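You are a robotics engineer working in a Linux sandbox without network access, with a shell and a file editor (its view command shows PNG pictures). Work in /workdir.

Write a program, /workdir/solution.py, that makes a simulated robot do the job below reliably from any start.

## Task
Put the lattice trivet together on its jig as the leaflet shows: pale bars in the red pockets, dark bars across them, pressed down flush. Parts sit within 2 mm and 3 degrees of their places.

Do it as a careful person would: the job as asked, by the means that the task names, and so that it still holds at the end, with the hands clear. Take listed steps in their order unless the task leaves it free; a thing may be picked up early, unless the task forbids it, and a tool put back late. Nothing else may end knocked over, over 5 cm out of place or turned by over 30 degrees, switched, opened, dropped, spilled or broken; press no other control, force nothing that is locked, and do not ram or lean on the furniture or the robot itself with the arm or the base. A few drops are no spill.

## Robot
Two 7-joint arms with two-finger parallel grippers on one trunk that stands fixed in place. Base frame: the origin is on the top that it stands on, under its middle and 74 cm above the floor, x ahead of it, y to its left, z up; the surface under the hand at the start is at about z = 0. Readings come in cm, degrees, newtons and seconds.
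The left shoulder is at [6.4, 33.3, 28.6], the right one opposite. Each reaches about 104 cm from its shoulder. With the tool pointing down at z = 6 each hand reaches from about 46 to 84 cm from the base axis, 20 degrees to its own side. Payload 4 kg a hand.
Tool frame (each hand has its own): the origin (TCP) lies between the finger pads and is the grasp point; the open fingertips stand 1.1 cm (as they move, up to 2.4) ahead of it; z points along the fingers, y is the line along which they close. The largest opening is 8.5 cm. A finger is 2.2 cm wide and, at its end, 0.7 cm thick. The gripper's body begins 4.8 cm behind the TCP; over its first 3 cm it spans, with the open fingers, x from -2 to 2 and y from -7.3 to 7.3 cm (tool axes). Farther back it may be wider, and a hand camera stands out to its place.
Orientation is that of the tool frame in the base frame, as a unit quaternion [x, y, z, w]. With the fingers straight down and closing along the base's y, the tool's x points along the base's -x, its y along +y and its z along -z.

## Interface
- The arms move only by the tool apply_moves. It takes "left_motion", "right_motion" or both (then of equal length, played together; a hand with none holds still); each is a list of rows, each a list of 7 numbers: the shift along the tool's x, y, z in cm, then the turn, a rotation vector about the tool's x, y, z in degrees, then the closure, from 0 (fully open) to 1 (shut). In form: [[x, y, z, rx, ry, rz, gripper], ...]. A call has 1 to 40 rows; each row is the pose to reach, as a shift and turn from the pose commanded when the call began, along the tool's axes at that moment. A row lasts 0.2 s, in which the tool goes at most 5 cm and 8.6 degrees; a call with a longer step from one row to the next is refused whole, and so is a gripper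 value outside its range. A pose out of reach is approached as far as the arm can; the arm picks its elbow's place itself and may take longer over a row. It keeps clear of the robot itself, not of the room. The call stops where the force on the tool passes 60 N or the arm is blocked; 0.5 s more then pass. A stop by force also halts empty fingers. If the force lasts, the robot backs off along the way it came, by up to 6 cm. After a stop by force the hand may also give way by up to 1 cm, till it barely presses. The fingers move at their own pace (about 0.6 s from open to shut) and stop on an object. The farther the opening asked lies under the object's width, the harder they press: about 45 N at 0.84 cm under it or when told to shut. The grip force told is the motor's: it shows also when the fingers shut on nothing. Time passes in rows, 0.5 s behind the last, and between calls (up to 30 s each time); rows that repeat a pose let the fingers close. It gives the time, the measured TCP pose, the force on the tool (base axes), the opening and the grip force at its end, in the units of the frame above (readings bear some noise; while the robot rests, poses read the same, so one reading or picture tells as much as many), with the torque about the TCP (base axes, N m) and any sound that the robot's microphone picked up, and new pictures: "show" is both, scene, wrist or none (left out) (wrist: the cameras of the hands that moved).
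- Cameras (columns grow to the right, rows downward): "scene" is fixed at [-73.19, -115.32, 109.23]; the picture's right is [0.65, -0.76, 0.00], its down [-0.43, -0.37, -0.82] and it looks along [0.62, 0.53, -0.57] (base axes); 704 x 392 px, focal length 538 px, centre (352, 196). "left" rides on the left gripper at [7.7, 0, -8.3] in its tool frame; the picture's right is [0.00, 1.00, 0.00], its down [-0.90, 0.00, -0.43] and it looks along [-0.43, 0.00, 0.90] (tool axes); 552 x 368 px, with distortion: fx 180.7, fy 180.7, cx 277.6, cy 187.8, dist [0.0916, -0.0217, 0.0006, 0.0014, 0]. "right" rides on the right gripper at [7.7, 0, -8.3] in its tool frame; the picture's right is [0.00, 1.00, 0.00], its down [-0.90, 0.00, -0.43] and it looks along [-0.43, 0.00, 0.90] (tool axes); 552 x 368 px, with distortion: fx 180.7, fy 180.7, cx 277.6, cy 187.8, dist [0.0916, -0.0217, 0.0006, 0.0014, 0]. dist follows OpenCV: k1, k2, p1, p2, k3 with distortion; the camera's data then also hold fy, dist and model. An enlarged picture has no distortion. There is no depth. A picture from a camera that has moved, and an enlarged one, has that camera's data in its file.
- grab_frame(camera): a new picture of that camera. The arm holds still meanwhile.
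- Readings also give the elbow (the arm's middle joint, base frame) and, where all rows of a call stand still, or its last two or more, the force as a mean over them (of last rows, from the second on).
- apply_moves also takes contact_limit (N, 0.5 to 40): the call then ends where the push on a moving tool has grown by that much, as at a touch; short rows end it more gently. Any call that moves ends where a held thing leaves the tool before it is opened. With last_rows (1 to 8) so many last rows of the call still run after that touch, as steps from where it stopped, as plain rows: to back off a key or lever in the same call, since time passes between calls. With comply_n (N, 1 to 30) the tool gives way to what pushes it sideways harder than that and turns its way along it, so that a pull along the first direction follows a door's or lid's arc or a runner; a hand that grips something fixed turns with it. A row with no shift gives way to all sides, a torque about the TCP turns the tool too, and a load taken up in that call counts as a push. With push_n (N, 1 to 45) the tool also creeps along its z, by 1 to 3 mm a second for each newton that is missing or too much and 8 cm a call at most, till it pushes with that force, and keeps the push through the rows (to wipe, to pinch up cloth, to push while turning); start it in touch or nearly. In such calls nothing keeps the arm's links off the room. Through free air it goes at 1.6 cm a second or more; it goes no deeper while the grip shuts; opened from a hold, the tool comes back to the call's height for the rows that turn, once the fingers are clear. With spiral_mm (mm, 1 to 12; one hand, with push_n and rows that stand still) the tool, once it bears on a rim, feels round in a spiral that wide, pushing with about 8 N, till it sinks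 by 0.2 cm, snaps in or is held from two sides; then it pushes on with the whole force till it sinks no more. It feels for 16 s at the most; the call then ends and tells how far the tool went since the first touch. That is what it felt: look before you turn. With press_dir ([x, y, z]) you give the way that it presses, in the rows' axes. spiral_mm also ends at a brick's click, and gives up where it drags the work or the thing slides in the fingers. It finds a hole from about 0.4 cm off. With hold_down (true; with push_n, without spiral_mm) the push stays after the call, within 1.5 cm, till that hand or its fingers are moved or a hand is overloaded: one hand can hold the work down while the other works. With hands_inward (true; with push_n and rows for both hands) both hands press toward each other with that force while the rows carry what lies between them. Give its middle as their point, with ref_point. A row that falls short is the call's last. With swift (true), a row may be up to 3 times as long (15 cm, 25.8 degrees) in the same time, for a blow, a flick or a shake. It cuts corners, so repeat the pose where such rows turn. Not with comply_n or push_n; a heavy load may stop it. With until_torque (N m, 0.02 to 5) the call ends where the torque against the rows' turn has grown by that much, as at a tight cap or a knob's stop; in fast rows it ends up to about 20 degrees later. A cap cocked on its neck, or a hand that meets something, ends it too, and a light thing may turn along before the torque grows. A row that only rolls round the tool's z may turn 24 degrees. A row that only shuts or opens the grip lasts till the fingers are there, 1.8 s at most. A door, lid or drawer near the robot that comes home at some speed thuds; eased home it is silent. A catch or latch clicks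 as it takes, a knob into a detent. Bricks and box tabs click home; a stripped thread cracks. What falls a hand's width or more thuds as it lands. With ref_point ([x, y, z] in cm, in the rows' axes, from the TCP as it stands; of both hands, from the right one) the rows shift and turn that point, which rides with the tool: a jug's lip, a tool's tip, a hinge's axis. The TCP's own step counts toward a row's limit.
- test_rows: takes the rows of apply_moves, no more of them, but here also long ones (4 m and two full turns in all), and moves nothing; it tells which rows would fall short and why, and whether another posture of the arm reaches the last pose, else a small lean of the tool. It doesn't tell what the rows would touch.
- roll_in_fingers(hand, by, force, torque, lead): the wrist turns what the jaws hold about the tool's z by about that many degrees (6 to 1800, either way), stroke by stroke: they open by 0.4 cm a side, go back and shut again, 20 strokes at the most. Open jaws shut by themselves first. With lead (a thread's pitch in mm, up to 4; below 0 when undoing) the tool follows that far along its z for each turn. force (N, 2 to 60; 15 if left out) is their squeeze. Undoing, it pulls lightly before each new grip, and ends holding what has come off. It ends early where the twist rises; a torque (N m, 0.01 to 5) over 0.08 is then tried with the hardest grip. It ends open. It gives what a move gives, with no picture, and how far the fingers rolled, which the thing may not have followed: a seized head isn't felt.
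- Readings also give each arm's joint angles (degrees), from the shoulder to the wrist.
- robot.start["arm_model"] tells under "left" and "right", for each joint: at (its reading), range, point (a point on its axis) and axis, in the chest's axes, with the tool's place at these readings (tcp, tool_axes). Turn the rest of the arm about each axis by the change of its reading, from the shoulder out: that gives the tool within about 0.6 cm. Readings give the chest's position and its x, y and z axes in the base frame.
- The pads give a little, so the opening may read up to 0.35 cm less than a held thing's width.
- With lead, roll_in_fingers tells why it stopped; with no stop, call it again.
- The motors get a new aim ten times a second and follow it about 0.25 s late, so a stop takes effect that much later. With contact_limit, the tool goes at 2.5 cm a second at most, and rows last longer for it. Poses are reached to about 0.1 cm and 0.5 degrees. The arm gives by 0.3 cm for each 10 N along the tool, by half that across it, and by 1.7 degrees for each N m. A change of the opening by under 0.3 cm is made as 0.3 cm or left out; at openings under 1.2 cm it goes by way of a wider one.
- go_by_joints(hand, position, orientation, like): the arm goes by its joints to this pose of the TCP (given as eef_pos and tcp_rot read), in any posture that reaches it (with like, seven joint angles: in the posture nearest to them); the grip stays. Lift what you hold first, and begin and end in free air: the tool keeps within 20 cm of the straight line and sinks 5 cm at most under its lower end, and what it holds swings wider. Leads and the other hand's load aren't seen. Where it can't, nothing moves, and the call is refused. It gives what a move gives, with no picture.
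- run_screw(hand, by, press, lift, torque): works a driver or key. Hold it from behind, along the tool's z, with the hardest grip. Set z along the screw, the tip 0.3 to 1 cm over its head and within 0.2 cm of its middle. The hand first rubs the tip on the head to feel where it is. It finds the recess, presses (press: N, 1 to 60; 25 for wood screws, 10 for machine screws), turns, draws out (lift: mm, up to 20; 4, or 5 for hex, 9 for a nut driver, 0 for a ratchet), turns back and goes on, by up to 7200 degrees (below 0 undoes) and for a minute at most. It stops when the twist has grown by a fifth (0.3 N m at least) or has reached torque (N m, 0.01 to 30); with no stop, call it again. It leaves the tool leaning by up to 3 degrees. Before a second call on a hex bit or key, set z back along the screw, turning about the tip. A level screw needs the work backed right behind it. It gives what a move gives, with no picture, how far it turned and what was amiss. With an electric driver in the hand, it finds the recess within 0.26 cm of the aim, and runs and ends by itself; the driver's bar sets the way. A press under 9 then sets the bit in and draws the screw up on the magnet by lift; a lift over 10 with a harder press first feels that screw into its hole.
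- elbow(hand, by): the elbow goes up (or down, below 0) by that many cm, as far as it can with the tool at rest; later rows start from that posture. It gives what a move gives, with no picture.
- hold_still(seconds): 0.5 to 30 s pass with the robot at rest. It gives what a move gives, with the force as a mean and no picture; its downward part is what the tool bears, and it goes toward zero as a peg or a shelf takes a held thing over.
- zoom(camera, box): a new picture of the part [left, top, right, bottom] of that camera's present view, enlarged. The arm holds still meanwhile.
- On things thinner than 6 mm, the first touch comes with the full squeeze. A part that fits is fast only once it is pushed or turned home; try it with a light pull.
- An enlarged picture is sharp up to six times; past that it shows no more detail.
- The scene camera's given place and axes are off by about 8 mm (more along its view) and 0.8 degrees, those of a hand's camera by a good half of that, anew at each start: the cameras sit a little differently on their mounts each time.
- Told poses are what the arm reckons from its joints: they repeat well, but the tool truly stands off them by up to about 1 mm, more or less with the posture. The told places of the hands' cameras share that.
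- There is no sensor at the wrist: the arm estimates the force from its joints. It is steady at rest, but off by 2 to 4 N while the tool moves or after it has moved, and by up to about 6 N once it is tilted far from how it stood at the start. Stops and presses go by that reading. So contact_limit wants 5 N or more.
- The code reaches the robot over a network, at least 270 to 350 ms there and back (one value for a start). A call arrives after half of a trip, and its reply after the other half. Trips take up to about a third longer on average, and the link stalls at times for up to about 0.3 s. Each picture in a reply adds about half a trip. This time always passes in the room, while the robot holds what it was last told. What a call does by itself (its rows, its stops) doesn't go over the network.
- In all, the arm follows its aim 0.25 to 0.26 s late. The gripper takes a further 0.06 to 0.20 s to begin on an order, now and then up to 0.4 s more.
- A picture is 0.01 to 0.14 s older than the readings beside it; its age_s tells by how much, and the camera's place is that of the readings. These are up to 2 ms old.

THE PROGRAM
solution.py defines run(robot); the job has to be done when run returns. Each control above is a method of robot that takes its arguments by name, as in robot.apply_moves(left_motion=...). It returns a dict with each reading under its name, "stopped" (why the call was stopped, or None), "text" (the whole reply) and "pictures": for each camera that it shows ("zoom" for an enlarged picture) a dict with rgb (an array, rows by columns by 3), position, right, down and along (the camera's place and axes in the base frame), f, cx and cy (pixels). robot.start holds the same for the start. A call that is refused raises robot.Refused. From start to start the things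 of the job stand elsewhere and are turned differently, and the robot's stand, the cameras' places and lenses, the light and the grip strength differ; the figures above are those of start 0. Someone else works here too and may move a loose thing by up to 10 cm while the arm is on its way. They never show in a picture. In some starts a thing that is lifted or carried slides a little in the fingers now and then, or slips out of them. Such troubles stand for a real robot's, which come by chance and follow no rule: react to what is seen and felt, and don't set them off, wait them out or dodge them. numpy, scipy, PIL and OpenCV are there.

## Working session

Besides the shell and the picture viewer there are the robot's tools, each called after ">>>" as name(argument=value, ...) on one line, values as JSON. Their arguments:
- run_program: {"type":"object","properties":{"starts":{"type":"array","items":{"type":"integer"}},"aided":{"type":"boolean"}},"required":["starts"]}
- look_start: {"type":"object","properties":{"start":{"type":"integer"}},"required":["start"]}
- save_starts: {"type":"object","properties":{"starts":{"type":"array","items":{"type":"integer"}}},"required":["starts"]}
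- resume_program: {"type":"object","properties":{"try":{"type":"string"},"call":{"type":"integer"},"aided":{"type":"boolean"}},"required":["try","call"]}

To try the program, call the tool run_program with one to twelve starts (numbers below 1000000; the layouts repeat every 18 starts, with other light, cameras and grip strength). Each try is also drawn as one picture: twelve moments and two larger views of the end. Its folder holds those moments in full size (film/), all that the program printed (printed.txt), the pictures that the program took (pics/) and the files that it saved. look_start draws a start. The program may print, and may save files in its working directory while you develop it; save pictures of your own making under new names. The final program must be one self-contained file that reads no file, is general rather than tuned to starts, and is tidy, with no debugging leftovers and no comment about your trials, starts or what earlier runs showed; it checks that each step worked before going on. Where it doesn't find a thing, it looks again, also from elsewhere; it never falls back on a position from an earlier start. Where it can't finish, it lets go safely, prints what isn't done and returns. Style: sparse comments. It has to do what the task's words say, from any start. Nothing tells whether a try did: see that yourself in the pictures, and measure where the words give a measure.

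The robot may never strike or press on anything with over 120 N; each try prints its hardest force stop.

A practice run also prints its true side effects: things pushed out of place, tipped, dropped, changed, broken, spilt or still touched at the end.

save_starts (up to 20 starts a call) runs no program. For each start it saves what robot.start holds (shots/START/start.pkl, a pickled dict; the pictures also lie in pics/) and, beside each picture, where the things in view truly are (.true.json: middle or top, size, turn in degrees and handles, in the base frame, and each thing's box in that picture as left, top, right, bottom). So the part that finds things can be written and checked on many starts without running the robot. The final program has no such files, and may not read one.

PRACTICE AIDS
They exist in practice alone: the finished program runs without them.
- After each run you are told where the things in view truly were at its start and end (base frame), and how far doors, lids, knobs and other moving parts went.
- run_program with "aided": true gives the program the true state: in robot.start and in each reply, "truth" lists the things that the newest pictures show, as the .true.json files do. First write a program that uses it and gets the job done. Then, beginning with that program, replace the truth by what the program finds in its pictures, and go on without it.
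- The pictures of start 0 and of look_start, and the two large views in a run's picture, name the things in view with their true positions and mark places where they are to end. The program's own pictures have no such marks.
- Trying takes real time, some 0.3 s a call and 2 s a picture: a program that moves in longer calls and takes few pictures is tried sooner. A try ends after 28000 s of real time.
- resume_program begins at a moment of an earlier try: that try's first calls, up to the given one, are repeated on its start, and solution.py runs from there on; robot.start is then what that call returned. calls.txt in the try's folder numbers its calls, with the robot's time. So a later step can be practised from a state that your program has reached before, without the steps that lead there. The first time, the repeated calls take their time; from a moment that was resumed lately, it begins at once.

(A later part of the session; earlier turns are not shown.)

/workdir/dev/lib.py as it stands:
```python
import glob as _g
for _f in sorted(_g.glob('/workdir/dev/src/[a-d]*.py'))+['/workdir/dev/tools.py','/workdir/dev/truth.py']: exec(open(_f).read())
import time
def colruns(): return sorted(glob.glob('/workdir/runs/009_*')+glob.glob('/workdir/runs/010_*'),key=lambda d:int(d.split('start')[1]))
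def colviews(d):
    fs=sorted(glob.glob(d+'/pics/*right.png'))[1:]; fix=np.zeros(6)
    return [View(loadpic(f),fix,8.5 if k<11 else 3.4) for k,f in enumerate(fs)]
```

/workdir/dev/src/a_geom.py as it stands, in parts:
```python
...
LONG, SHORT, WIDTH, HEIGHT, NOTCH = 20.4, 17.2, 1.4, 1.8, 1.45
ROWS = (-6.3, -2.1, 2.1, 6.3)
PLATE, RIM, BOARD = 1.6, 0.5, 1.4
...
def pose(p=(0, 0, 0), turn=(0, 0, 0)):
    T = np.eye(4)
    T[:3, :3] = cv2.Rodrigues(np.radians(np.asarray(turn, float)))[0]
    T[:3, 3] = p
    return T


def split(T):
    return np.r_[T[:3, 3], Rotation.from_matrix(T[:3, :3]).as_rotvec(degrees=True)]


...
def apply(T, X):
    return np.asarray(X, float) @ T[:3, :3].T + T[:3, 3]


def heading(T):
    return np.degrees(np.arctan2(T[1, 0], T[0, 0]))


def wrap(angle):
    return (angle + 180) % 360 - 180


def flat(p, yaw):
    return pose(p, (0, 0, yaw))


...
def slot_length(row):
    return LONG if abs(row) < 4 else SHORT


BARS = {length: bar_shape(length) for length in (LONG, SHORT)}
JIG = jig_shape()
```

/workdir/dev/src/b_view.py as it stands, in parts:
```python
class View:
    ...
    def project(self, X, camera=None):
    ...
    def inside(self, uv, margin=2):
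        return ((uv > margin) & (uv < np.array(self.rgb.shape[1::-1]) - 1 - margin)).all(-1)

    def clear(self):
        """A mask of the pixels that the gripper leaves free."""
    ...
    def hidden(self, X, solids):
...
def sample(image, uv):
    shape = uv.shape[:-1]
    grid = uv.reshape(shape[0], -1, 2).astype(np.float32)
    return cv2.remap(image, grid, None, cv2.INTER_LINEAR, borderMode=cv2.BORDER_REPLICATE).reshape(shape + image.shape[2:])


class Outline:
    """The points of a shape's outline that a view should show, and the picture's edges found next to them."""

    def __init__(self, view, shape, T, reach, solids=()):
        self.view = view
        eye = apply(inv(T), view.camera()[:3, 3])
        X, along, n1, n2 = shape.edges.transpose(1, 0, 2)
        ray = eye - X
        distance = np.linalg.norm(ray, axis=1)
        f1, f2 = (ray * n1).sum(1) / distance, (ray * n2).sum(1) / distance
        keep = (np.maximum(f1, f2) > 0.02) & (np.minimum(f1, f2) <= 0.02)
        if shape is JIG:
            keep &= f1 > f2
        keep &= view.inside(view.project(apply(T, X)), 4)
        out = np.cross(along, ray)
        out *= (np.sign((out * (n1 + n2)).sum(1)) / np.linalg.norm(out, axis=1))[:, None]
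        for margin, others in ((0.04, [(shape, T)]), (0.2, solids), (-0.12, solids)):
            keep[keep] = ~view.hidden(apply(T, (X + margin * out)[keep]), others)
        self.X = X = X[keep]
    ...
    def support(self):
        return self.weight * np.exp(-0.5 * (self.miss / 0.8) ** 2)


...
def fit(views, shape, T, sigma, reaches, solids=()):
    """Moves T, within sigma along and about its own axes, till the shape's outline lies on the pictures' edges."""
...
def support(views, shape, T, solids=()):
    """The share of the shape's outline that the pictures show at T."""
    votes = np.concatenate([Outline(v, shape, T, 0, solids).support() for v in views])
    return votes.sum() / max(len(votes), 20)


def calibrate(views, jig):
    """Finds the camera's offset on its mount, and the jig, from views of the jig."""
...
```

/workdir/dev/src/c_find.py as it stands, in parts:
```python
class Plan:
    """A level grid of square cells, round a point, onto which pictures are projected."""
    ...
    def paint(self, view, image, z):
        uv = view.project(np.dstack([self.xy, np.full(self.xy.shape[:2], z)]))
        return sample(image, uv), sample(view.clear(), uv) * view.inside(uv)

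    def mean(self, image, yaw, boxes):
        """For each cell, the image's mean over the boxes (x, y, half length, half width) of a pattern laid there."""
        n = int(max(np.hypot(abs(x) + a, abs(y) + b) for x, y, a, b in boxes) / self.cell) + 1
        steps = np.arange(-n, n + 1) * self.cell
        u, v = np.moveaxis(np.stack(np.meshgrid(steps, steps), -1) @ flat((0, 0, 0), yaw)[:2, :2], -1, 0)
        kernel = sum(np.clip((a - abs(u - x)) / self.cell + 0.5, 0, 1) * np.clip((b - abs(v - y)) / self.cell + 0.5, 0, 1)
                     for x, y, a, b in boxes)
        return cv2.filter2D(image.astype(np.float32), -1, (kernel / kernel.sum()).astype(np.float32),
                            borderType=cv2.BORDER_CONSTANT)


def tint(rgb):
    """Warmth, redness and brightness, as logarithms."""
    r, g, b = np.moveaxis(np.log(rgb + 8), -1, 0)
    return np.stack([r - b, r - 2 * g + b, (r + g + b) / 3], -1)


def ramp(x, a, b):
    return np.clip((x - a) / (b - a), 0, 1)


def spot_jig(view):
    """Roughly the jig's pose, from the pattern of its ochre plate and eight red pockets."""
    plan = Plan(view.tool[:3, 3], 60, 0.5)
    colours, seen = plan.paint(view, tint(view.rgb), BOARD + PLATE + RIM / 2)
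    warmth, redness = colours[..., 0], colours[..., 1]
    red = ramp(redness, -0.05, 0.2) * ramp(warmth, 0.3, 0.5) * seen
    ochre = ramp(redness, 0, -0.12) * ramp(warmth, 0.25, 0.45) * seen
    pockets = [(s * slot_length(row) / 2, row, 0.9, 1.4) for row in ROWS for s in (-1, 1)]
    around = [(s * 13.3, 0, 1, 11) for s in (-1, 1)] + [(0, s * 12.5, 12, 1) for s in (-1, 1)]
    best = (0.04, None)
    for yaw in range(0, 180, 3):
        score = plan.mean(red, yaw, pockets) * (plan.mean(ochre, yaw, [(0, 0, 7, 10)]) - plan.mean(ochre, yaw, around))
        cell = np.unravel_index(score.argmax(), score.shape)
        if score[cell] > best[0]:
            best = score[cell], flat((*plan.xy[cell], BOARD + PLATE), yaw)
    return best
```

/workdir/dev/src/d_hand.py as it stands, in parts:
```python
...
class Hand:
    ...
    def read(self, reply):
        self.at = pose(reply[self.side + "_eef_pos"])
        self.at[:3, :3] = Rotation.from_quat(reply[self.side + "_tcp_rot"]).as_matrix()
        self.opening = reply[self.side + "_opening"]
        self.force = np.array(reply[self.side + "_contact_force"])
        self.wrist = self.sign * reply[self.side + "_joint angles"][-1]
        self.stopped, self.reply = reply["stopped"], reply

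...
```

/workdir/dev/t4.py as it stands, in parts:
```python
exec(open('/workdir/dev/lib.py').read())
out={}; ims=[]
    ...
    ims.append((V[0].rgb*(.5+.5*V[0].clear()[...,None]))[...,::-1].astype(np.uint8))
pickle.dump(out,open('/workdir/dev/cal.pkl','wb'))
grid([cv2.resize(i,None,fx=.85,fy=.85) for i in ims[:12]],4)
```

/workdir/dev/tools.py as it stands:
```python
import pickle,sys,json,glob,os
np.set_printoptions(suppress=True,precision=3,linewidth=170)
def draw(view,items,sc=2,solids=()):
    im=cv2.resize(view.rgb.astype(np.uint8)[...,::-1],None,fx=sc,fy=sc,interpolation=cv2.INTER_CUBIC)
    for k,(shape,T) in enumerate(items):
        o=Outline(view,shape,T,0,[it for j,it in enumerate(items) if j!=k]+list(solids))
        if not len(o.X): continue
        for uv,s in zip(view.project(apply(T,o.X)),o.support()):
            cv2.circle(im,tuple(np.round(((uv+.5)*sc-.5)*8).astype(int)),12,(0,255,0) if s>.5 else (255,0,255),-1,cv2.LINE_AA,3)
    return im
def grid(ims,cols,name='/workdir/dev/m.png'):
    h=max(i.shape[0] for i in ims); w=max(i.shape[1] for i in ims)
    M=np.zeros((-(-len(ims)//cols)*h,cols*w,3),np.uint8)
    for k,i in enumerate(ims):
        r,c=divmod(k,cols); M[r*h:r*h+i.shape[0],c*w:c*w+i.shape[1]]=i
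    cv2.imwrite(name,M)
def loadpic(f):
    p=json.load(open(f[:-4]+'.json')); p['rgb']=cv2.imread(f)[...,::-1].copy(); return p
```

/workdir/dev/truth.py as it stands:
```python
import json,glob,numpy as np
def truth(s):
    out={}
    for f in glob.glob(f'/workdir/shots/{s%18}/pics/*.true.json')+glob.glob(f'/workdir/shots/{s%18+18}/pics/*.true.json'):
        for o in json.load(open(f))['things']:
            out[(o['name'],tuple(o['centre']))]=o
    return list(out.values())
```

View /workdir/dev/m.png

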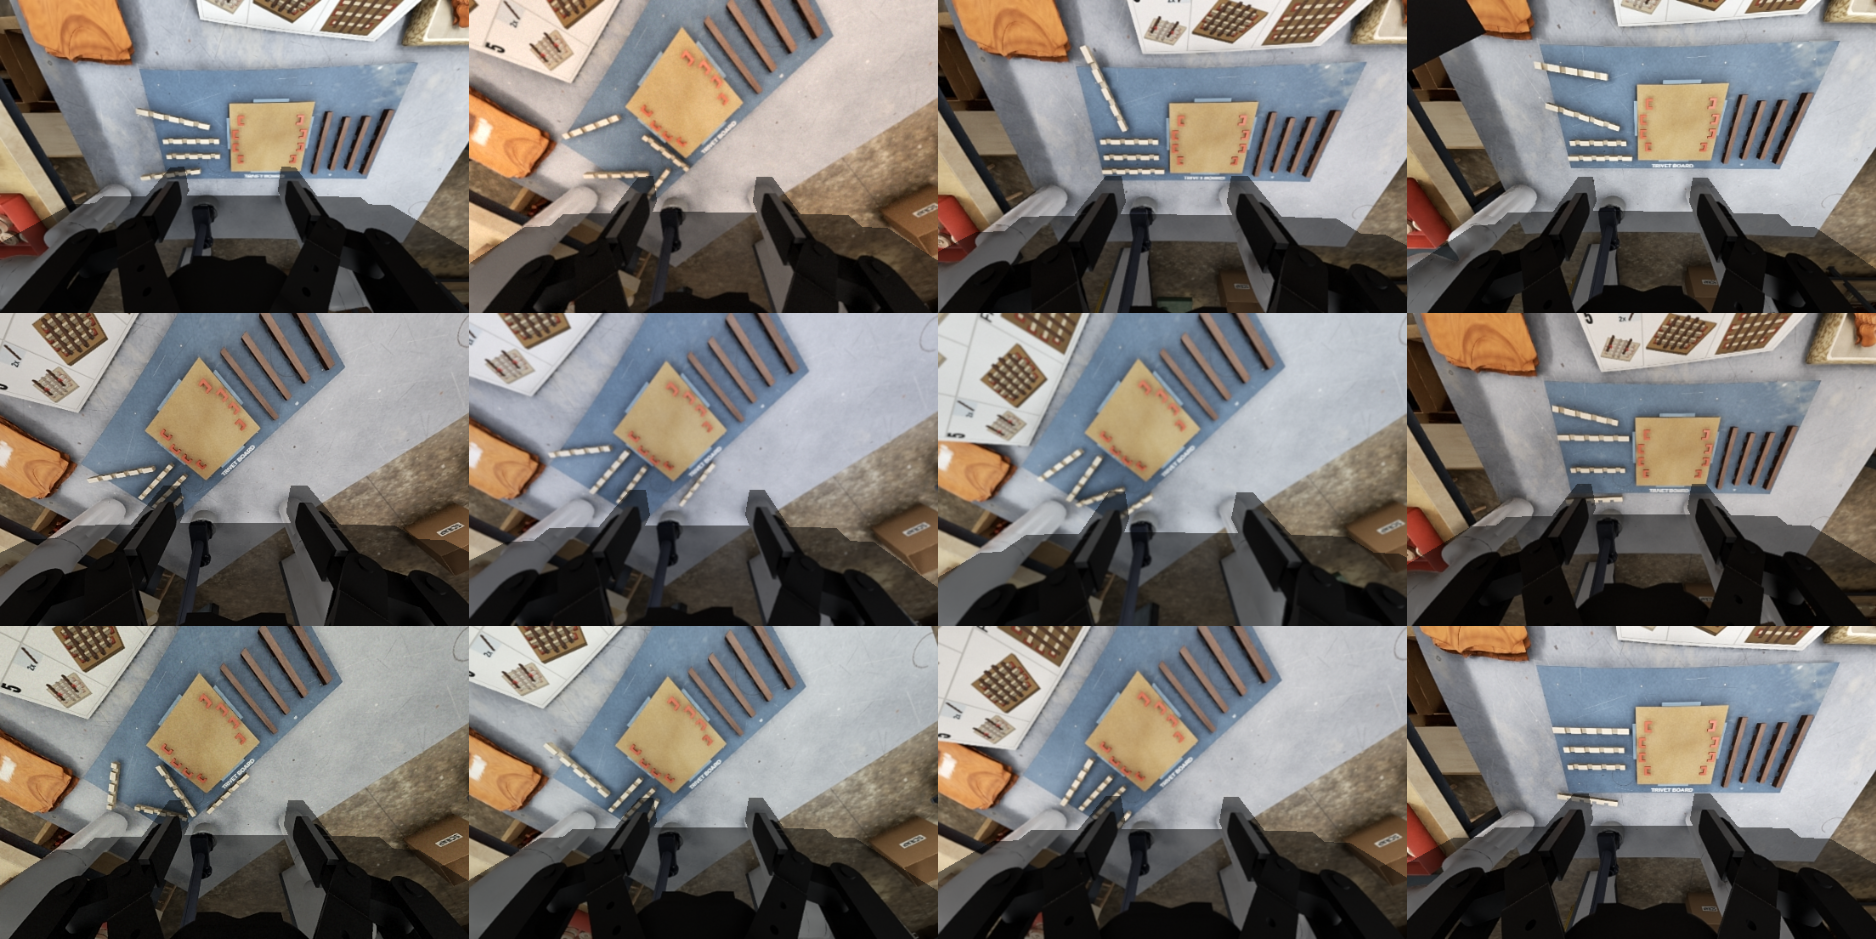

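```bash
cd /workdir; cat > dev/t5.py <<'EOF'
exec(open('/workdir/dev/lib.py').read())
cal=pickle.load(open('/workdir/dev/cal.pkl','rb')); out={}
im=np.full((2,700,900,3),255,np.uint8)
cols=dict(pale=(0,200,255),dark=(20,40,110),plate=(0,140,0),board=(255,80,0),table=(150,150,150),pocket=(0,0,255))
for d in colruns():
    s=int(d.split('start')[1]); V=colviews(d)
    q,J=calibrate(V[:11],cal[s][0]); out[s]=(J,V[0].fix.copy())
    print(s,round(q,2),J[:3,3],round(heading(J),2),V[0].fix,end=' ')
    rng=np.random.default_rng(0); S={k:[] for k in cols}
    bars=[(o,BARS[o['size'][0]],flat(o['centre'],o['yaw'])@pose(turn=(o['tilt'],0,0))) for o in truth(s) if 'bar' in o['name']]
    solids=[b[1:] for b in bars]+[(JIG,J)]
    for v in V[1:11]:
        t=tint(v.rgb)
        def add(k,X,sol):
            uv=v.project(X); ok=v.inside(uv)&~v.hidden(X,sol)
            if ok.any(): S[k].append(sample(t,uv[ok][None])[0])
        for o,sh,T in bars: add('pale' if 'maple' in o['name'] else 'dark',apply(T,rng.uniform(-1,1,(30,3))*[8,.2,.2]+[0,0,-.4]),[])
        add('plate',apply(J,rng.uniform(-1,1,(60,3))*[7,9,0]),[])
        add('pocket',apply(J,[(sg*(slot_length(r)/2+.45),r,.5) for r in ROWS for sg in (-1,1)]),[])
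        add('board',apply(J,rng.uniform(-1,1,(100,3))*[33,15,0]+[0,-2,-1.6]),solids)
        add('table',apply(J,rng.uniform(-1,1,(100,3))*[20,3,0]+[-10,22,-3]),solids)
    S={k:np.concatenate(x) for k,x in S.items()}; ref=np.median(S['board'],0)
    print('board',ref,'plate',np.median(S['plate'],0)-ref,'table',np.median(S['table'],0)-ref)
    for k,x in S.items():
        for p in (x-ref)[::3]:
            cv2.circle(im[0],(int(100+p[0]*500),int(450-p[1]*700)),1,cols[k],-1)
            cv2.circle(im[1],(int(100+p[0]*500),int(250-p[2]*220)),1,cols[k],-1)
for k in range(0,16,2): 
    for i in im: cv2.putText(i,str(k/10),(100+50*k,695),0,.5,(0,0,0))
for k in range(-3,7): cv2.putText(im[0],str(k/10),(0,450-70*k),0,.5,(0,0,0))
for k in range(-4,3): cv2.putText(im[1],str(k/2),(0,250-110*k),0,.5,(0,0,0))
pickle.dump(out,open('/workdir/dev/cal2.pkl','wb')); grid(list(im),2)
EOF
python3 dev/t5.py
```

```text
0 0.91 [ 28.095 -21.911   3.003] 90.05 [ 0.337  0.442 -0.782 -0.009 -0.508  0.292] board [-0.337 -0.008  4.875] plate [ 0.809 -0.165  0.252] table [0.261 0.022 0.334]
1 0.92 [38.831 -6.327  3.015] 135.03 [-0.008 -0.334  0.059 -0.138 -0.085  0.023] board [-0.134  0.002  4.948] plate [ 0.739 -0.168  0.212] table [0.235 0.025 0.409]
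2 0.92 [ 27.962 -21.989   2.992] 89.95 [-0.091 -0.222  0.79  -0.177 -0.515  0.015] board [-0.297 -0.003  4.909] plate [ 0.774 -0.159  0.209] table [0.259 0.026 0.291]
3 0.94 [ 32.97  -21.955   3.008] 90.01 [-0.027 -0.442 -0.361 -0.176 -0.065 -0.411] board [-0.284 -0.015  4.878] plate [ 0.746 -0.17   0.228] table [0.242 0.025 0.367]
4 0.94 [35.377 -2.847  2.985] 135.02 [-0.03   0.103  0.89   0.034  0.198 -0.339] board [-0.257 -0.012  4.794] plate [ 0.777 -0.17   0.254] table [0.245 0.026 0.462]
8 0.92 [35.33  -2.91   3.023] 134.96 [ 0.483 -0.335  0.102 -0.011  0.349 -0.331] board [-0.348  0.019  4.821] plate [ 0.761 -0.163  0.251] table [0.271 0.019 0.44 ]
9 0.92 [35.441 -2.794  3.029] 134.96 [-0.528 -0.338  0.921  0.177 -0.099  0.413] board [-0.322 -0.016  4.88 ] plate [ 0.762 -0.165  0.234] table [0.257 0.022 0.408]
10 0.94 [ 28.022 -22.019   2.966] 89.97 [-0.12   0.17  -0.342  0.134  0.699 -0.137] board [-0.236 -0.007  4.863] plate [ 0.773 -0.171  0.201] table [0.247 0.025 0.344]
12 0.95 [35.417 -2.829  2.987] 134.98 [-0.048 -0.182  0.069 -0.278  0.011 -0.031] board [-0.269 -0.052  4.872] plate [ 0.81  -0.167  0.201] table [0.267 0.021 0.433]
13 0.92 [35.192 -2.811  3.018] 135.13 [ 0.209  0.038 -0.919  0.122  0.423 -0.381] board [-0.306 -0.034  4.822] plate [ 0.782 -0.162  0.251] table [0.262 0.022 0.425]
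15 0.94 [35.444 -2.896  3.023] 135.03 [ 0.128  0.109 -0.031 -0.292 -0.038 -0.483] board [-0.298 -0.007  4.831] plate [ 0.794 -0.164  0.265] table [0.267 0.02  0.454]
16 0.91 [ 32.895 -21.976   3.059] 89.95 [-0.033  0.381  0.3   -0.293  0.261 -0.045] board [-0.288 -0.006  4.931] plate [ 0.745 -0.161  0.221] table [0.251 0.023 0.36 ]
29 0.93 [35.18  -2.756  3.041] 135.11 [-0.049  0.263 -0.072  0.597 -0.097 -0.232] board [-0.26  -0.002  4.853] plate [ 0.776 -0.172  0.235] table [0.249 0.021 0.455]
32 0.91 [31.809  0.649  2.998] 135.03 [-0.083  0.061  1.173 -0.088 -0.183  0.116] board [-0.283 -0.021  4.868] plate [ 0.799 -0.162  0.222] table [0.254 0.028 0.41 ]
```

View /workdir/dev/m.png

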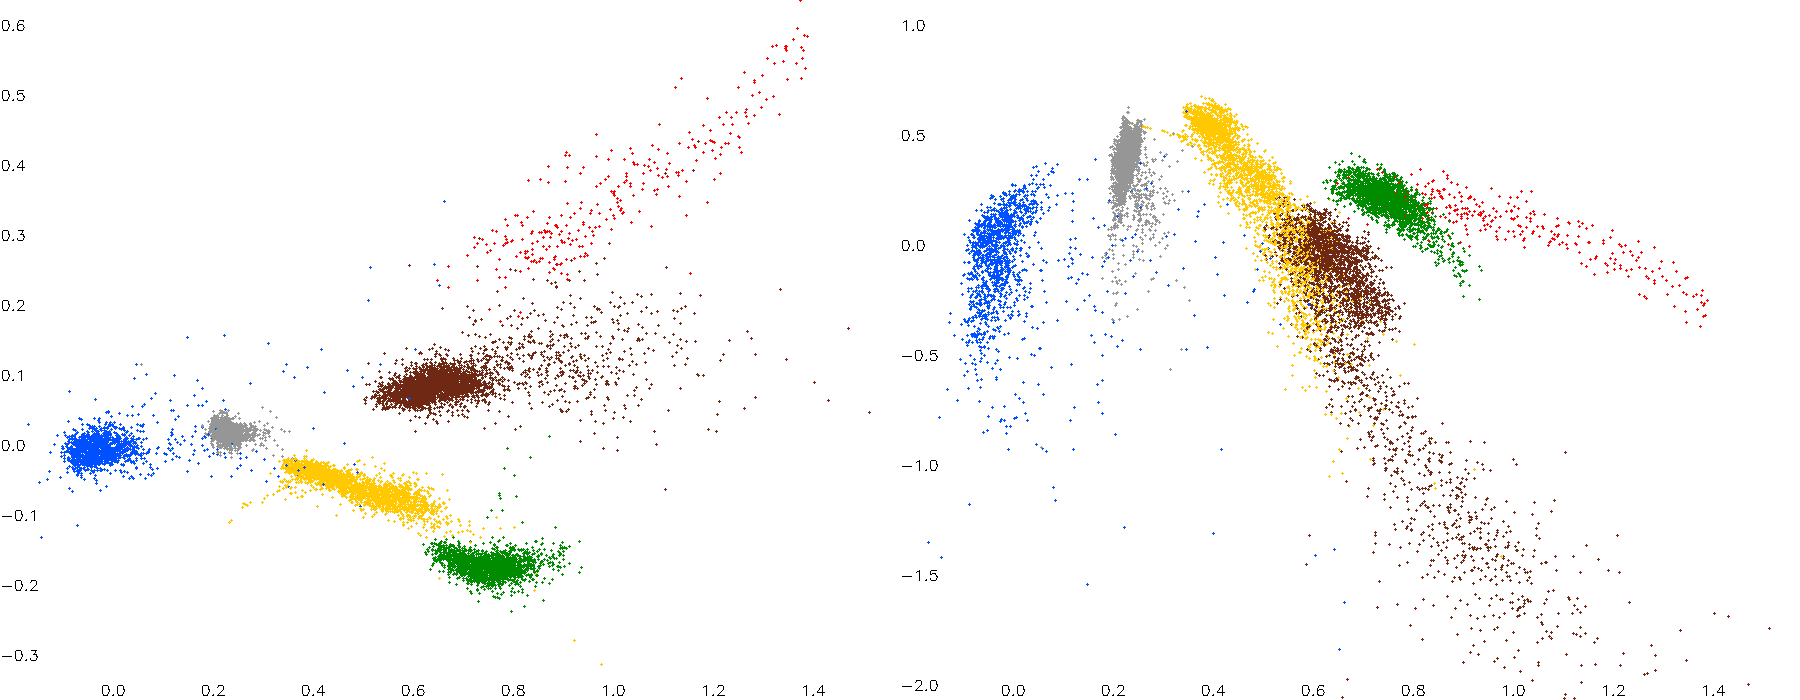

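```bash
cd /workdir; cat >> dev/src/c_find.py <<'EOF'


def board_tint(views, jig):
    X = apply(jig, [(s * u, v, -PLATE) for s in (-1, 1) for u in range(14, 33, 2) for v in range(-12, 13, 2)])
    seen = [sample(tint(v.rgb), v.project(X)[None])[0, v.inside(v.project(X)) & ~v.hidden(X, [(JIG, jig)])] for v in views]
    seen = np.concatenate(seen)
    return np.median(seen[seen[:, 0] < np.percentile(seen[:, 0], 70)], 0)


def wood(view, dark, board):
    """How much each pixel looks like the pale or the dark wood, given the board's tint."""
    warmth, redness, _ = np.moveaxis(tint(cv2.GaussianBlur(view.rgb, (0, 0), 0.7)) - board.astype(np.float32), -1, 0)
    if dark:
        return ramp(warmth, 0.35, 0.5) * ramp(redness, 0.01, 0.05) * ramp(redness, 0.27, 0.2)
    return ramp(warmth, 0.3, 0.37) * ramp(warmth, 0.8, 0.7) * ramp(redness, 0.02, -0.01) * ramp(redness, -0.14, -0.11)


class Bar:
    def __init__(self, dark, length, T, score=0.0):
        self.dark, self.length, self.T, self.score, self.shape = dark, length, T, score, BARS[length]

    def __str__(self):
        return f"{'long' if self.length == LONG else 'short'} {'dark' if self.dark else 'pale'} bar"

    def spine(self):
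        return apply(self.T, np.outer(np.linspace(-0.5, 0.5, 15), (self.length, 0, 0)))

    def overlaps(self, other):
        return (np.linalg.norm(self.spine()[:, None, :2] - other.spine()[:, :2], axis=2).min(1) < 1.2).mean() > 0.4


def strips(views, maps, dark, centre, radius):
    """Guesses for bars, the likeliest first: strips of wood colour of the right length."""
    plan = Plan(centre, radius, 0.3)
    layers = {}
    for z in (0.9, 2.3, 3.8, 5.3):
        painted = [plan.paint(view, image, z) for view, image in zip(views, maps)]
        layers[z] = sum(image * seen for image, seen in painted) / np.maximum(sum(seen for _, seen in painted), 1)
    best, which = np.zeros(plan.xy.shape[:2]), np.zeros(plan.xy.shape[:2] + (3,))
    for length in BARS:
        flanks = [(0, s * 2.2, length / 2, 0.4) for s in (-1, 1)]
        ends = [(s * (length / 2 + 1.1), 0, 0.6, 0.5) for s in (-1, 1)]
        for yaw in range(0, 180, 3):
            kernel = plan.kernel(yaw, [(0, 0, length / 2, 0.5)]) - 0.5 * plan.kernel(yaw, flanks) - 0.3 * plan.kernel(yaw, ends)
            for z, layer in layers.items():
                score = plan.match(layer, kernel)
                which[score > best] = length, yaw, z
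                best = np.maximum(best, score)
    guesses = []
    while best.max() > 0.35 and len(guesses) < 12:
        cell = np.unravel_index(best.argmax(), best.shape)
        length, yaw, z = which[cell]
        guesses.append(Bar(dark, length, flat((*plan.xy[cell], z), yaw), best[cell]))
        local = (plan.xy - plan.xy[cell]) @ guesses[-1].T[:2, :2]
        parallel = np.abs(wrap(2 * (which[..., 1] - yaw))) < 30
        best[parallel & (np.abs(local[..., 0]) < 12) & (np.abs(local[..., 1]) < 1.3)] = 0
    return guesses


def find_bars(views, dark, board, centre, radius, known):
    """The loose bars of one colour round a point, each with the way that it lies."""
    maps = [wood(view, dark, board) for view in views]
    found = []
    for guess in strips(views, maps, dark, centre, radius):
        if any(guess.overlaps(bar) for bar in known + found):
            continue
        solids = [(bar.shape, bar.T) for bar in known + found if guess.T[2, 3] < bar.T[2, 3] + 0.8]
        options = []
        for roll in (0, 90, 180, 270):
            T = fit(views, guess.shape, guess.T @ pose(turn=(roll, 0, 0)), [0.5, 0.5, 0.5, 2, 3, 3],
                    (0.7, 0.5, 0.35, 0.2, 0.12, 0.1), solids)
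            options.append(Bar(dark, guess.length, T, support(views, guess.shape, T, solids)))
        bar = max(options, key=lambda b: b.score)
        bar.debug = guess.score, [round(b.score, 2) for b in options]
        if bar.score > 0.4:
            found.append(bar)
    return found
EOF
python3 - <<'EOF'
s=open('/workdir/dev/src/c_find.py').read()
a=s.index('    def mean(self'); b=s.index('def tint')
s=s[:a]+'''    def kernel(self, yaw, boxes):
        """Weights that average over boxes (x, y, half length, half width), turned by yaw."""
        steps = np.arange(-int(18 / self.cell), int(18 / self.cell) + 1) * self.cell
        u, v = np.moveaxis(np.stack(np.meshgrid(steps, steps), -1) @ flat((0, 0, 0), yaw)[:2, :2], -1, 0)
        half = self.cell / 2
        weights = sum(ramp(abs(u - x), a + half, a - half) * ramp(abs(v - y), b + half, b - half) for x, y, a, b in boxes)
        return weights / weights.sum()

    @staticmethod
    def match(image, kernel):
        return cv2.filter2D(image.astype(np.float32), -1, kernel.astype(np.float32), borderType=cv2.BORDER_CONSTANT)


'''+s[b:]
s=s.replace('''        score = plan.mean(red, yaw, pockets) * (plan.mean(ochre, yaw, [(0, 0, 7, 10)]) - plan.mean(ochre, yaw, around))
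''','''        plate = plan.kernel(yaw, [(0, 0, 7, 10)]) - plan.kernel(yaw, around)
        score = plan.match(red, plan.kernel(yaw, pockets)) * plan.match(ochre, plate)
''')
open('/workdir/dev/src/c_find.py','w').write(s)
EOF
cat > dev/t6.py <<'EOF'
exec(open('/workdir/dev/lib.py').read())
cal=pickle.load(open('/workdir/dev/cal2.pkl','rb'))
def report(s,found,dark):
    T=[o for o in truth(s) if ('walnut' if dark else 'maple') in o['name']]; txt=''
    for b in found:
        o=min(T,key=lambda o:np.linalg.norm(o['centre']-b.T[:3,3])); e=b.T[:3,3]-o['centre']
        up=b.T[2,2]; ok=np.linalg.norm(e)<.5 and b.length==o['size'][0] and abs(np.degrees(np.arccos(np.clip(up,-1,1)))-o['tilt'])<10
        txt+=f" [{'ok' if ok else 'BAD'} {np.linalg.norm(e):.2f} {b.debug[0]:.2f} {b.score:.2f}/{sorted(b.debug[1])[-2]:.2f}]"
    print(s,'dark' if dark else 'pale',len(found),txt)
for d in colruns():
    s=int(d.split('start')[1])
    if s in (3,12): continue
    V=colviews(d); J,V[0].fix[:]=cal[s]; board=board_tint(V[:5],J); t=time.time()
    report(s,find_bars(V[5:8],False,board,apply(J,(22,0,0)),30,[]),False)
    if s<5: report(s,find_bars(V[8:11],True,board,apply(J,(-22,0,0)),30,[]),True)
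print(time.time()-t)
EOF
python3 dev/t6.py
```

```text
0 pale 6  [ok 0.19 0.99 0.83/0.76] [ok 0.20 0.99 0.83/0.80] [ok 0.20 0.98 0.89/0.81] [ok 0.15 0.98 0.91/0.84] [BAD 2.77 0.70 0.54/0.47] [BAD 3.27 0.43 0.44/0.37]
0 dark 6  [ok 0.13 0.99 0.91/0.63] [ok 0.12 0.98 0.96/0.74] [ok 0.16 0.98 0.88/0.66] [ok 0.18 0.98 0.89/0.73] [BAD 2.86 0.55 0.49/0.42] [BAD 31.68 0.39 0.40/0.40]
1 pale 7  [ok 0.13 0.98 0.87/0.82] [ok 0.10 0.97 0.85/0.76] [ok 0.13 0.96 0.86/0.78] [ok 0.05 0.86 0.87/0.77] [BAD 2.57 0.49 0.47/0.41] [BAD 2.26 0.49 0.42/0.39] [BAD 1.69 0.45 0.47/0.43]
1 dark 6  [ok 0.09 0.99 0.87/0.71] [ok 0.09 0.99 0.89/0.61] [ok 0.17 0.99 0.87/0.66] [ok 0.08 0.98 0.95/0.75] [BAD 2.73 0.50 0.46/0.39] [BAD 1.00 0.49 0.67/0.16]
2 pale 5  [ok 0.07 0.99 0.83/0.78] [ok 0.07 0.99 0.84/0.78] [ok 0.05 0.98 0.91/0.85] [ok 0.04 0.97 0.88/0.80] [BAD 2.59 0.52 0.46/0.38]
2 dark 6  [ok 0.05 0.99 0.92/0.61] [ok 0.04 0.98 0.90/0.69] [ok 0.08 0.98 0.91/0.67] [ok 0.06 0.98 0.88/0.72] [BAD 2.73 0.53 0.46/0.37] [BAD 32.18 0.41 0.42/0.37]
4 pale 7  [ok 0.08 0.99 0.91/0.84] [ok 0.07 0.99 0.85/0.81] [ok 0.07 0.99 0.85/0.81] [ok 0.10 0.98 0.91/0.86] [BAD 1.64 0.68 0.44/0.42] [BAD 34.46 0.42 0.57/0.55] [BAD 32.28 0.40 0.50/0.46]
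4 dark 6  [ok 0.01 0.99 0.92/0.62] [ok 0.09 0.99 0.93/0.71] [ok 0.04 0.99 0.88/0.65] [ok 0.13 0.99 0.90/0.69] [BAD 2.79 0.50 0.48/0.40] [BAD 0.97 0.47 0.61/0.55]
8 pale 9  [ok 0.13 0.98 0.79/0.75] [ok 0.07 0.98 0.89/0.78] [ok 0.19 0.97 0.84/0.78] [ok 0.11 0.95 0.88/0.75] [BAD 0.36 0.87 0.66/0.59] [BAD 0.49 0.59 0.54/0.48] [BAD 3.67 0.58 0.42/0.41] [BAD 26.25 0.51 0.50/0.50] [BAD 25.13 0.48 0.46/0.44]
9 pale 7  [ok 0.23 0.99 0.89/0.75] [ok 0.20 0.98 0.78/0.68] [ok 0.02 0.98 0.86/0.76] [ok 0.18 0.96 0.83/0.78] [BAD 0.89 0.78 0.53/0.49] [BAD 35.55 0.50 0.50/0.50] [BAD 3.18 0.50 0.42/0.33]
10 pale 7  [ok 0.06 1.00 0.90/0.83] [ok 0.07 0.99 0.83/0.79] [ok 0.04 0.99 0.95/0.89] [ok 0.07 0.98 0.92/0.90] [BAD 1.54 0.85 0.68/0.59] [BAD 3.18 0.50 0.43/0.36] [BAD 1.77 0.47 0.42/0.33]
13 pale 7  [ok 0.12 0.99 0.82/0.79] [ok 0.17 0.99 0.83/0.80] [ok 0.21 0.98 0.95/0.90] [ok 0.27 0.97 0.88/0.78] [BAD 0.96 0.62 0.50/0.46] [BAD 34.01 0.48 0.53/0.52] [BAD 32.16 0.44 0.52/0.49]
15 pale 8  [ok 0.20 0.99 0.84/0.80] [ok 0.19 0.99 0.83/0.79] [ok 0.16 0.98 0.84/0.77] [ok 0.10 0.98 0.89/0.78] [ok 0.14 0.86 0.89/0.79] [BAD 2.90 0.56 0.41/0.38] [BAD 34.16 0.48 0.53/0.53] [BAD 32.95 0.47 0.48/0.44]
16 pale 7  [ok 0.15 0.99 0.80/0.72] [ok 0.10 0.99 0.81/0.79] [ok 0.10 0.99 0.93/0.88] [ok 0.08 0.97 0.93/0.92] [ok 0.35 0.94 0.92/0.86] [BAD 5.06 0.84 0.44/0.44] [BAD 27.34 0.49 0.49/0.37]
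29 pale 7  [ok 0.20 0.99 0.83/0.80] [ok 0.22 0.99 0.83/0.76] [ok 0.26 0.98 0.91/0.87] [ok 0.19 0.98 0.92/0.84] [BAD 3.53 0.55 0.53/0.48] [BAD 2.55 0.54 0.47/0.40] [BAD 34.40 0.44 0.58/0.55]
32 pale 5  [ok 0.16 1.00 0.84/0.75] [ok 0.20 1.00 0.86/0.76] [ok 0.10 0.99 0.87/0.84] [ok 0.22 0.98 0.82/0.73] [BAD 4.49 0.74 0.60/0.44]
2.9451370239257812
```

```bash
cd /workdir; python3 - <<'EOF'
s=open('/workdir/dev/src/b_view.py').read()
s=s.replace("def __init__(self, view, shape, T, reach, solids=()):","def __init__(self, view, shape, T, reach, solids=(), creases=False):")
s=s.replace("keep = (np.maximum(f1, f2) > 0.02) & (np.minimum(f1, f2) <= 0.02)","keep = (np.maximum(f1, f2) > 0.02) & ((np.minimum(f1, f2) <= 0.02) | creases)")
open('/workdir/dev/src/b_view.py','w').write(s)
EOF
cat > dev/t7.py <<'EOF'
exec(open('/workdir/dev/lib.py').read())
cal=pickle.load(open('/workdir/dev/cal2.pkl','rb'))
def scores(views,maps,sh,T):
    a=np.concatenate([Outline(v,sh,T,0).support() for v in views])
    b=np.concatenate([Outline(v,sh,T,0,(),True).support() for v in views])
    I=U=0
    for v,m in zip(views,maps):
        M=np.zeros(m.shape,np.uint8)
        for box in sh.boxes:
            g=np.stack(np.meshgrid(*np.linspace(*box,3).T),-1).reshape(-1,3)
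            cv2.fillConvexPoly(M,cv2.convexHull((v.project(apply(T,g))*16).astype(np.int32)),255,cv2.LINE_8,4)
        near=cv2.dilate(M,np.ones((9,9)))>0; near&=v.clear()>0; M=M/255
        I+=np.minimum(M,m)[near].sum(); U+=np.maximum(M,m)[near].sum()
    return [a.mean(),(a-.5).sum()/100,b.mean(),(b-.5).sum()/100,I/U]
R={}
for d in colruns():
    s=int(d.split('start')[1])
    if s in (3,12): continue
    V=colviews(d); J,V[0].fix[:]=cal[s]; board=board_tint(V[:5],J)
    for o in [o for o in truth(s) if 'maple' in o['name']]+[o for o in truth(s) if 'walnut' in o['name']][:1]:
        dark='walnut' in o['name']; sh=BARS[o['size'][0]]; side=V[8:11] if dark else V[5:8]
        near=min(V[11:],key=lambda v:np.linalg.norm(v.tool[:2,3]-o['centre'][:2]))
        for tag,views in (('3',side),('2',side[::2]),('3+a',side+[near]),('a',[near])):
            maps=[wood(v,dark,board) for v in views]; S=[];Ts=[]
            for roll in (0,90,180,270):
                T=fit(views,sh,flat(o['centre'],o['yaw'])@pose(turn=(roll+o['tilt'],0,0)),[.5,.5,.5,2,3,3] if tag!='a' else [.3,.2,.2,.5,.5,1],(.5,.35,.2,.12,.1))
                S.append(scores(views,maps,sh,T)); Ts.append(T)
            S=np.array(S); k=0 if o['tilt']!=90 else (0,2)[int(S[2,3]>S[0,3])]
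            R.setdefault((tag,dark),[]).append(np.r_[S[k]-np.delete(S,k,0).max(0),S[k]])
for k,m in R.items():
    m=np.array(m); print(k,'mean',m.mean(0)[:5],'min',m.min(0)[:5],'z',(m.mean(0)/m.std(0))[:5].round(1),'val',m.min(0)[5:])
EOF
python3 dev/t7.py
```

```text
('3', False) mean [0.063 0.419 0.097 0.855 0.032] min [0.01  0.052 0.034 0.405 0.002] z [2.1 3.8 2.6 7.  1.5] val [0.778 1.014 0.72  1.273 0.617]
('2', False) mean [0.061 0.282 0.092 0.559 0.028] min [-0.002 -0.048  0.038  0.189 -0.019] z [1.8 2.9 2.7 4.4 1.4] val [0.771 0.558 0.729 0.783 0.676]
('3+a', False) mean [0.049 0.531 0.079 1.021 0.03 ] min [0.008 0.425 0.026 0.554 0.009] z [1.7 7.9 2.3 8.1 1.4] val [0.794 1.426 0.698 1.54  0.62 ]
('a', False) mean [ 0.004  0.142 -0.     0.221  0.013] min [-0.06   0.07  -0.058  0.128 -0.007] z [ 0.1  5.2 -0.   6.5  0.7] val [0.839 0.416 0.734 0.467 0.618]
('3', True) mean [0.303 0.84  0.31  1.239 0.041] min [0.27  0.725 0.285 1.146 0.03 ] z [23.2 18.1 31.6 30.8  9.7] val [0.867 1.086 0.844 1.482 0.784]
('2', True) mean [0.298 0.557 0.316 0.846 0.046] min [0.259 0.453 0.3   0.81  0.029] z [13.4 11.2 27.4 36.5  7.5] val [0.85  0.699 0.829 0.934 0.777]
('3+a', True) mean [0.286 0.953 0.305 1.403 0.025] min [0.27  0.881 0.292 1.351 0.017] z [34.9 21.7 46.7 32.5  7. ] val [0.892 1.477 0.867 1.882 0.825]
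('a', True) mean [ 0.189  0.056  0.307  0.154 -0.011] min [ 0.178  0.032  0.296  0.132 -0.018] z [21.9  2.9 38.   8.4 -2.7] val [0.959 0.349 0.959 0.349 0.889]
```

```bash
cd /workdir; cat > dev/t8.py <<'EOF'
exec(open('/workdir/dev/lib.py').read())
cal=pickle.load(open('/workdir/dev/cal2.pkl','rb'))
ims=[]
for s,ks in ((10,(5,6,7,12)),(9,(5,7,11,12))):
    d=[d for d in colruns() if d.endswith(f'start{s}')][0]
    V=colviews(d); J,V[0].fix[:]=cal[s]
    for k in ks:
        v=V[k]; im=cv2.resize(v.rgb.astype(np.uint8)[...,::-1],None,fx=3,fy=3,interpolation=cv2.INTER_CUBIC)
        for z,c in ((0,(0,255,0)),(6,(0,0,255)),(10,(255,0,255))):
            P=np.array([(-8,-3,z),(8,-3,z),(8,3,z),(-8,3,z)],float)
            P=np.concatenate([np.linspace(P[i],P[(i+1)%4],10) for i in range(4)])
            cv2.polylines(im,[((v.project(P)+.5)*3).astype(np.int32)],True,c,1,cv2.LINE_AA)
        c=(v.project(np.array([3.,0,6]))*3).astype(int); im=np.pad(im,((600,600),(600,600),(0,0)))
        c=np.clip(c,-200,[1800,1300])+600
        ims.append(im[c[1]-230:c[1]+230,c[0]-230:c[0]+230])
grid(ims,4)
EOF
python3 dev/t8.py
```

```text
(no output)
```

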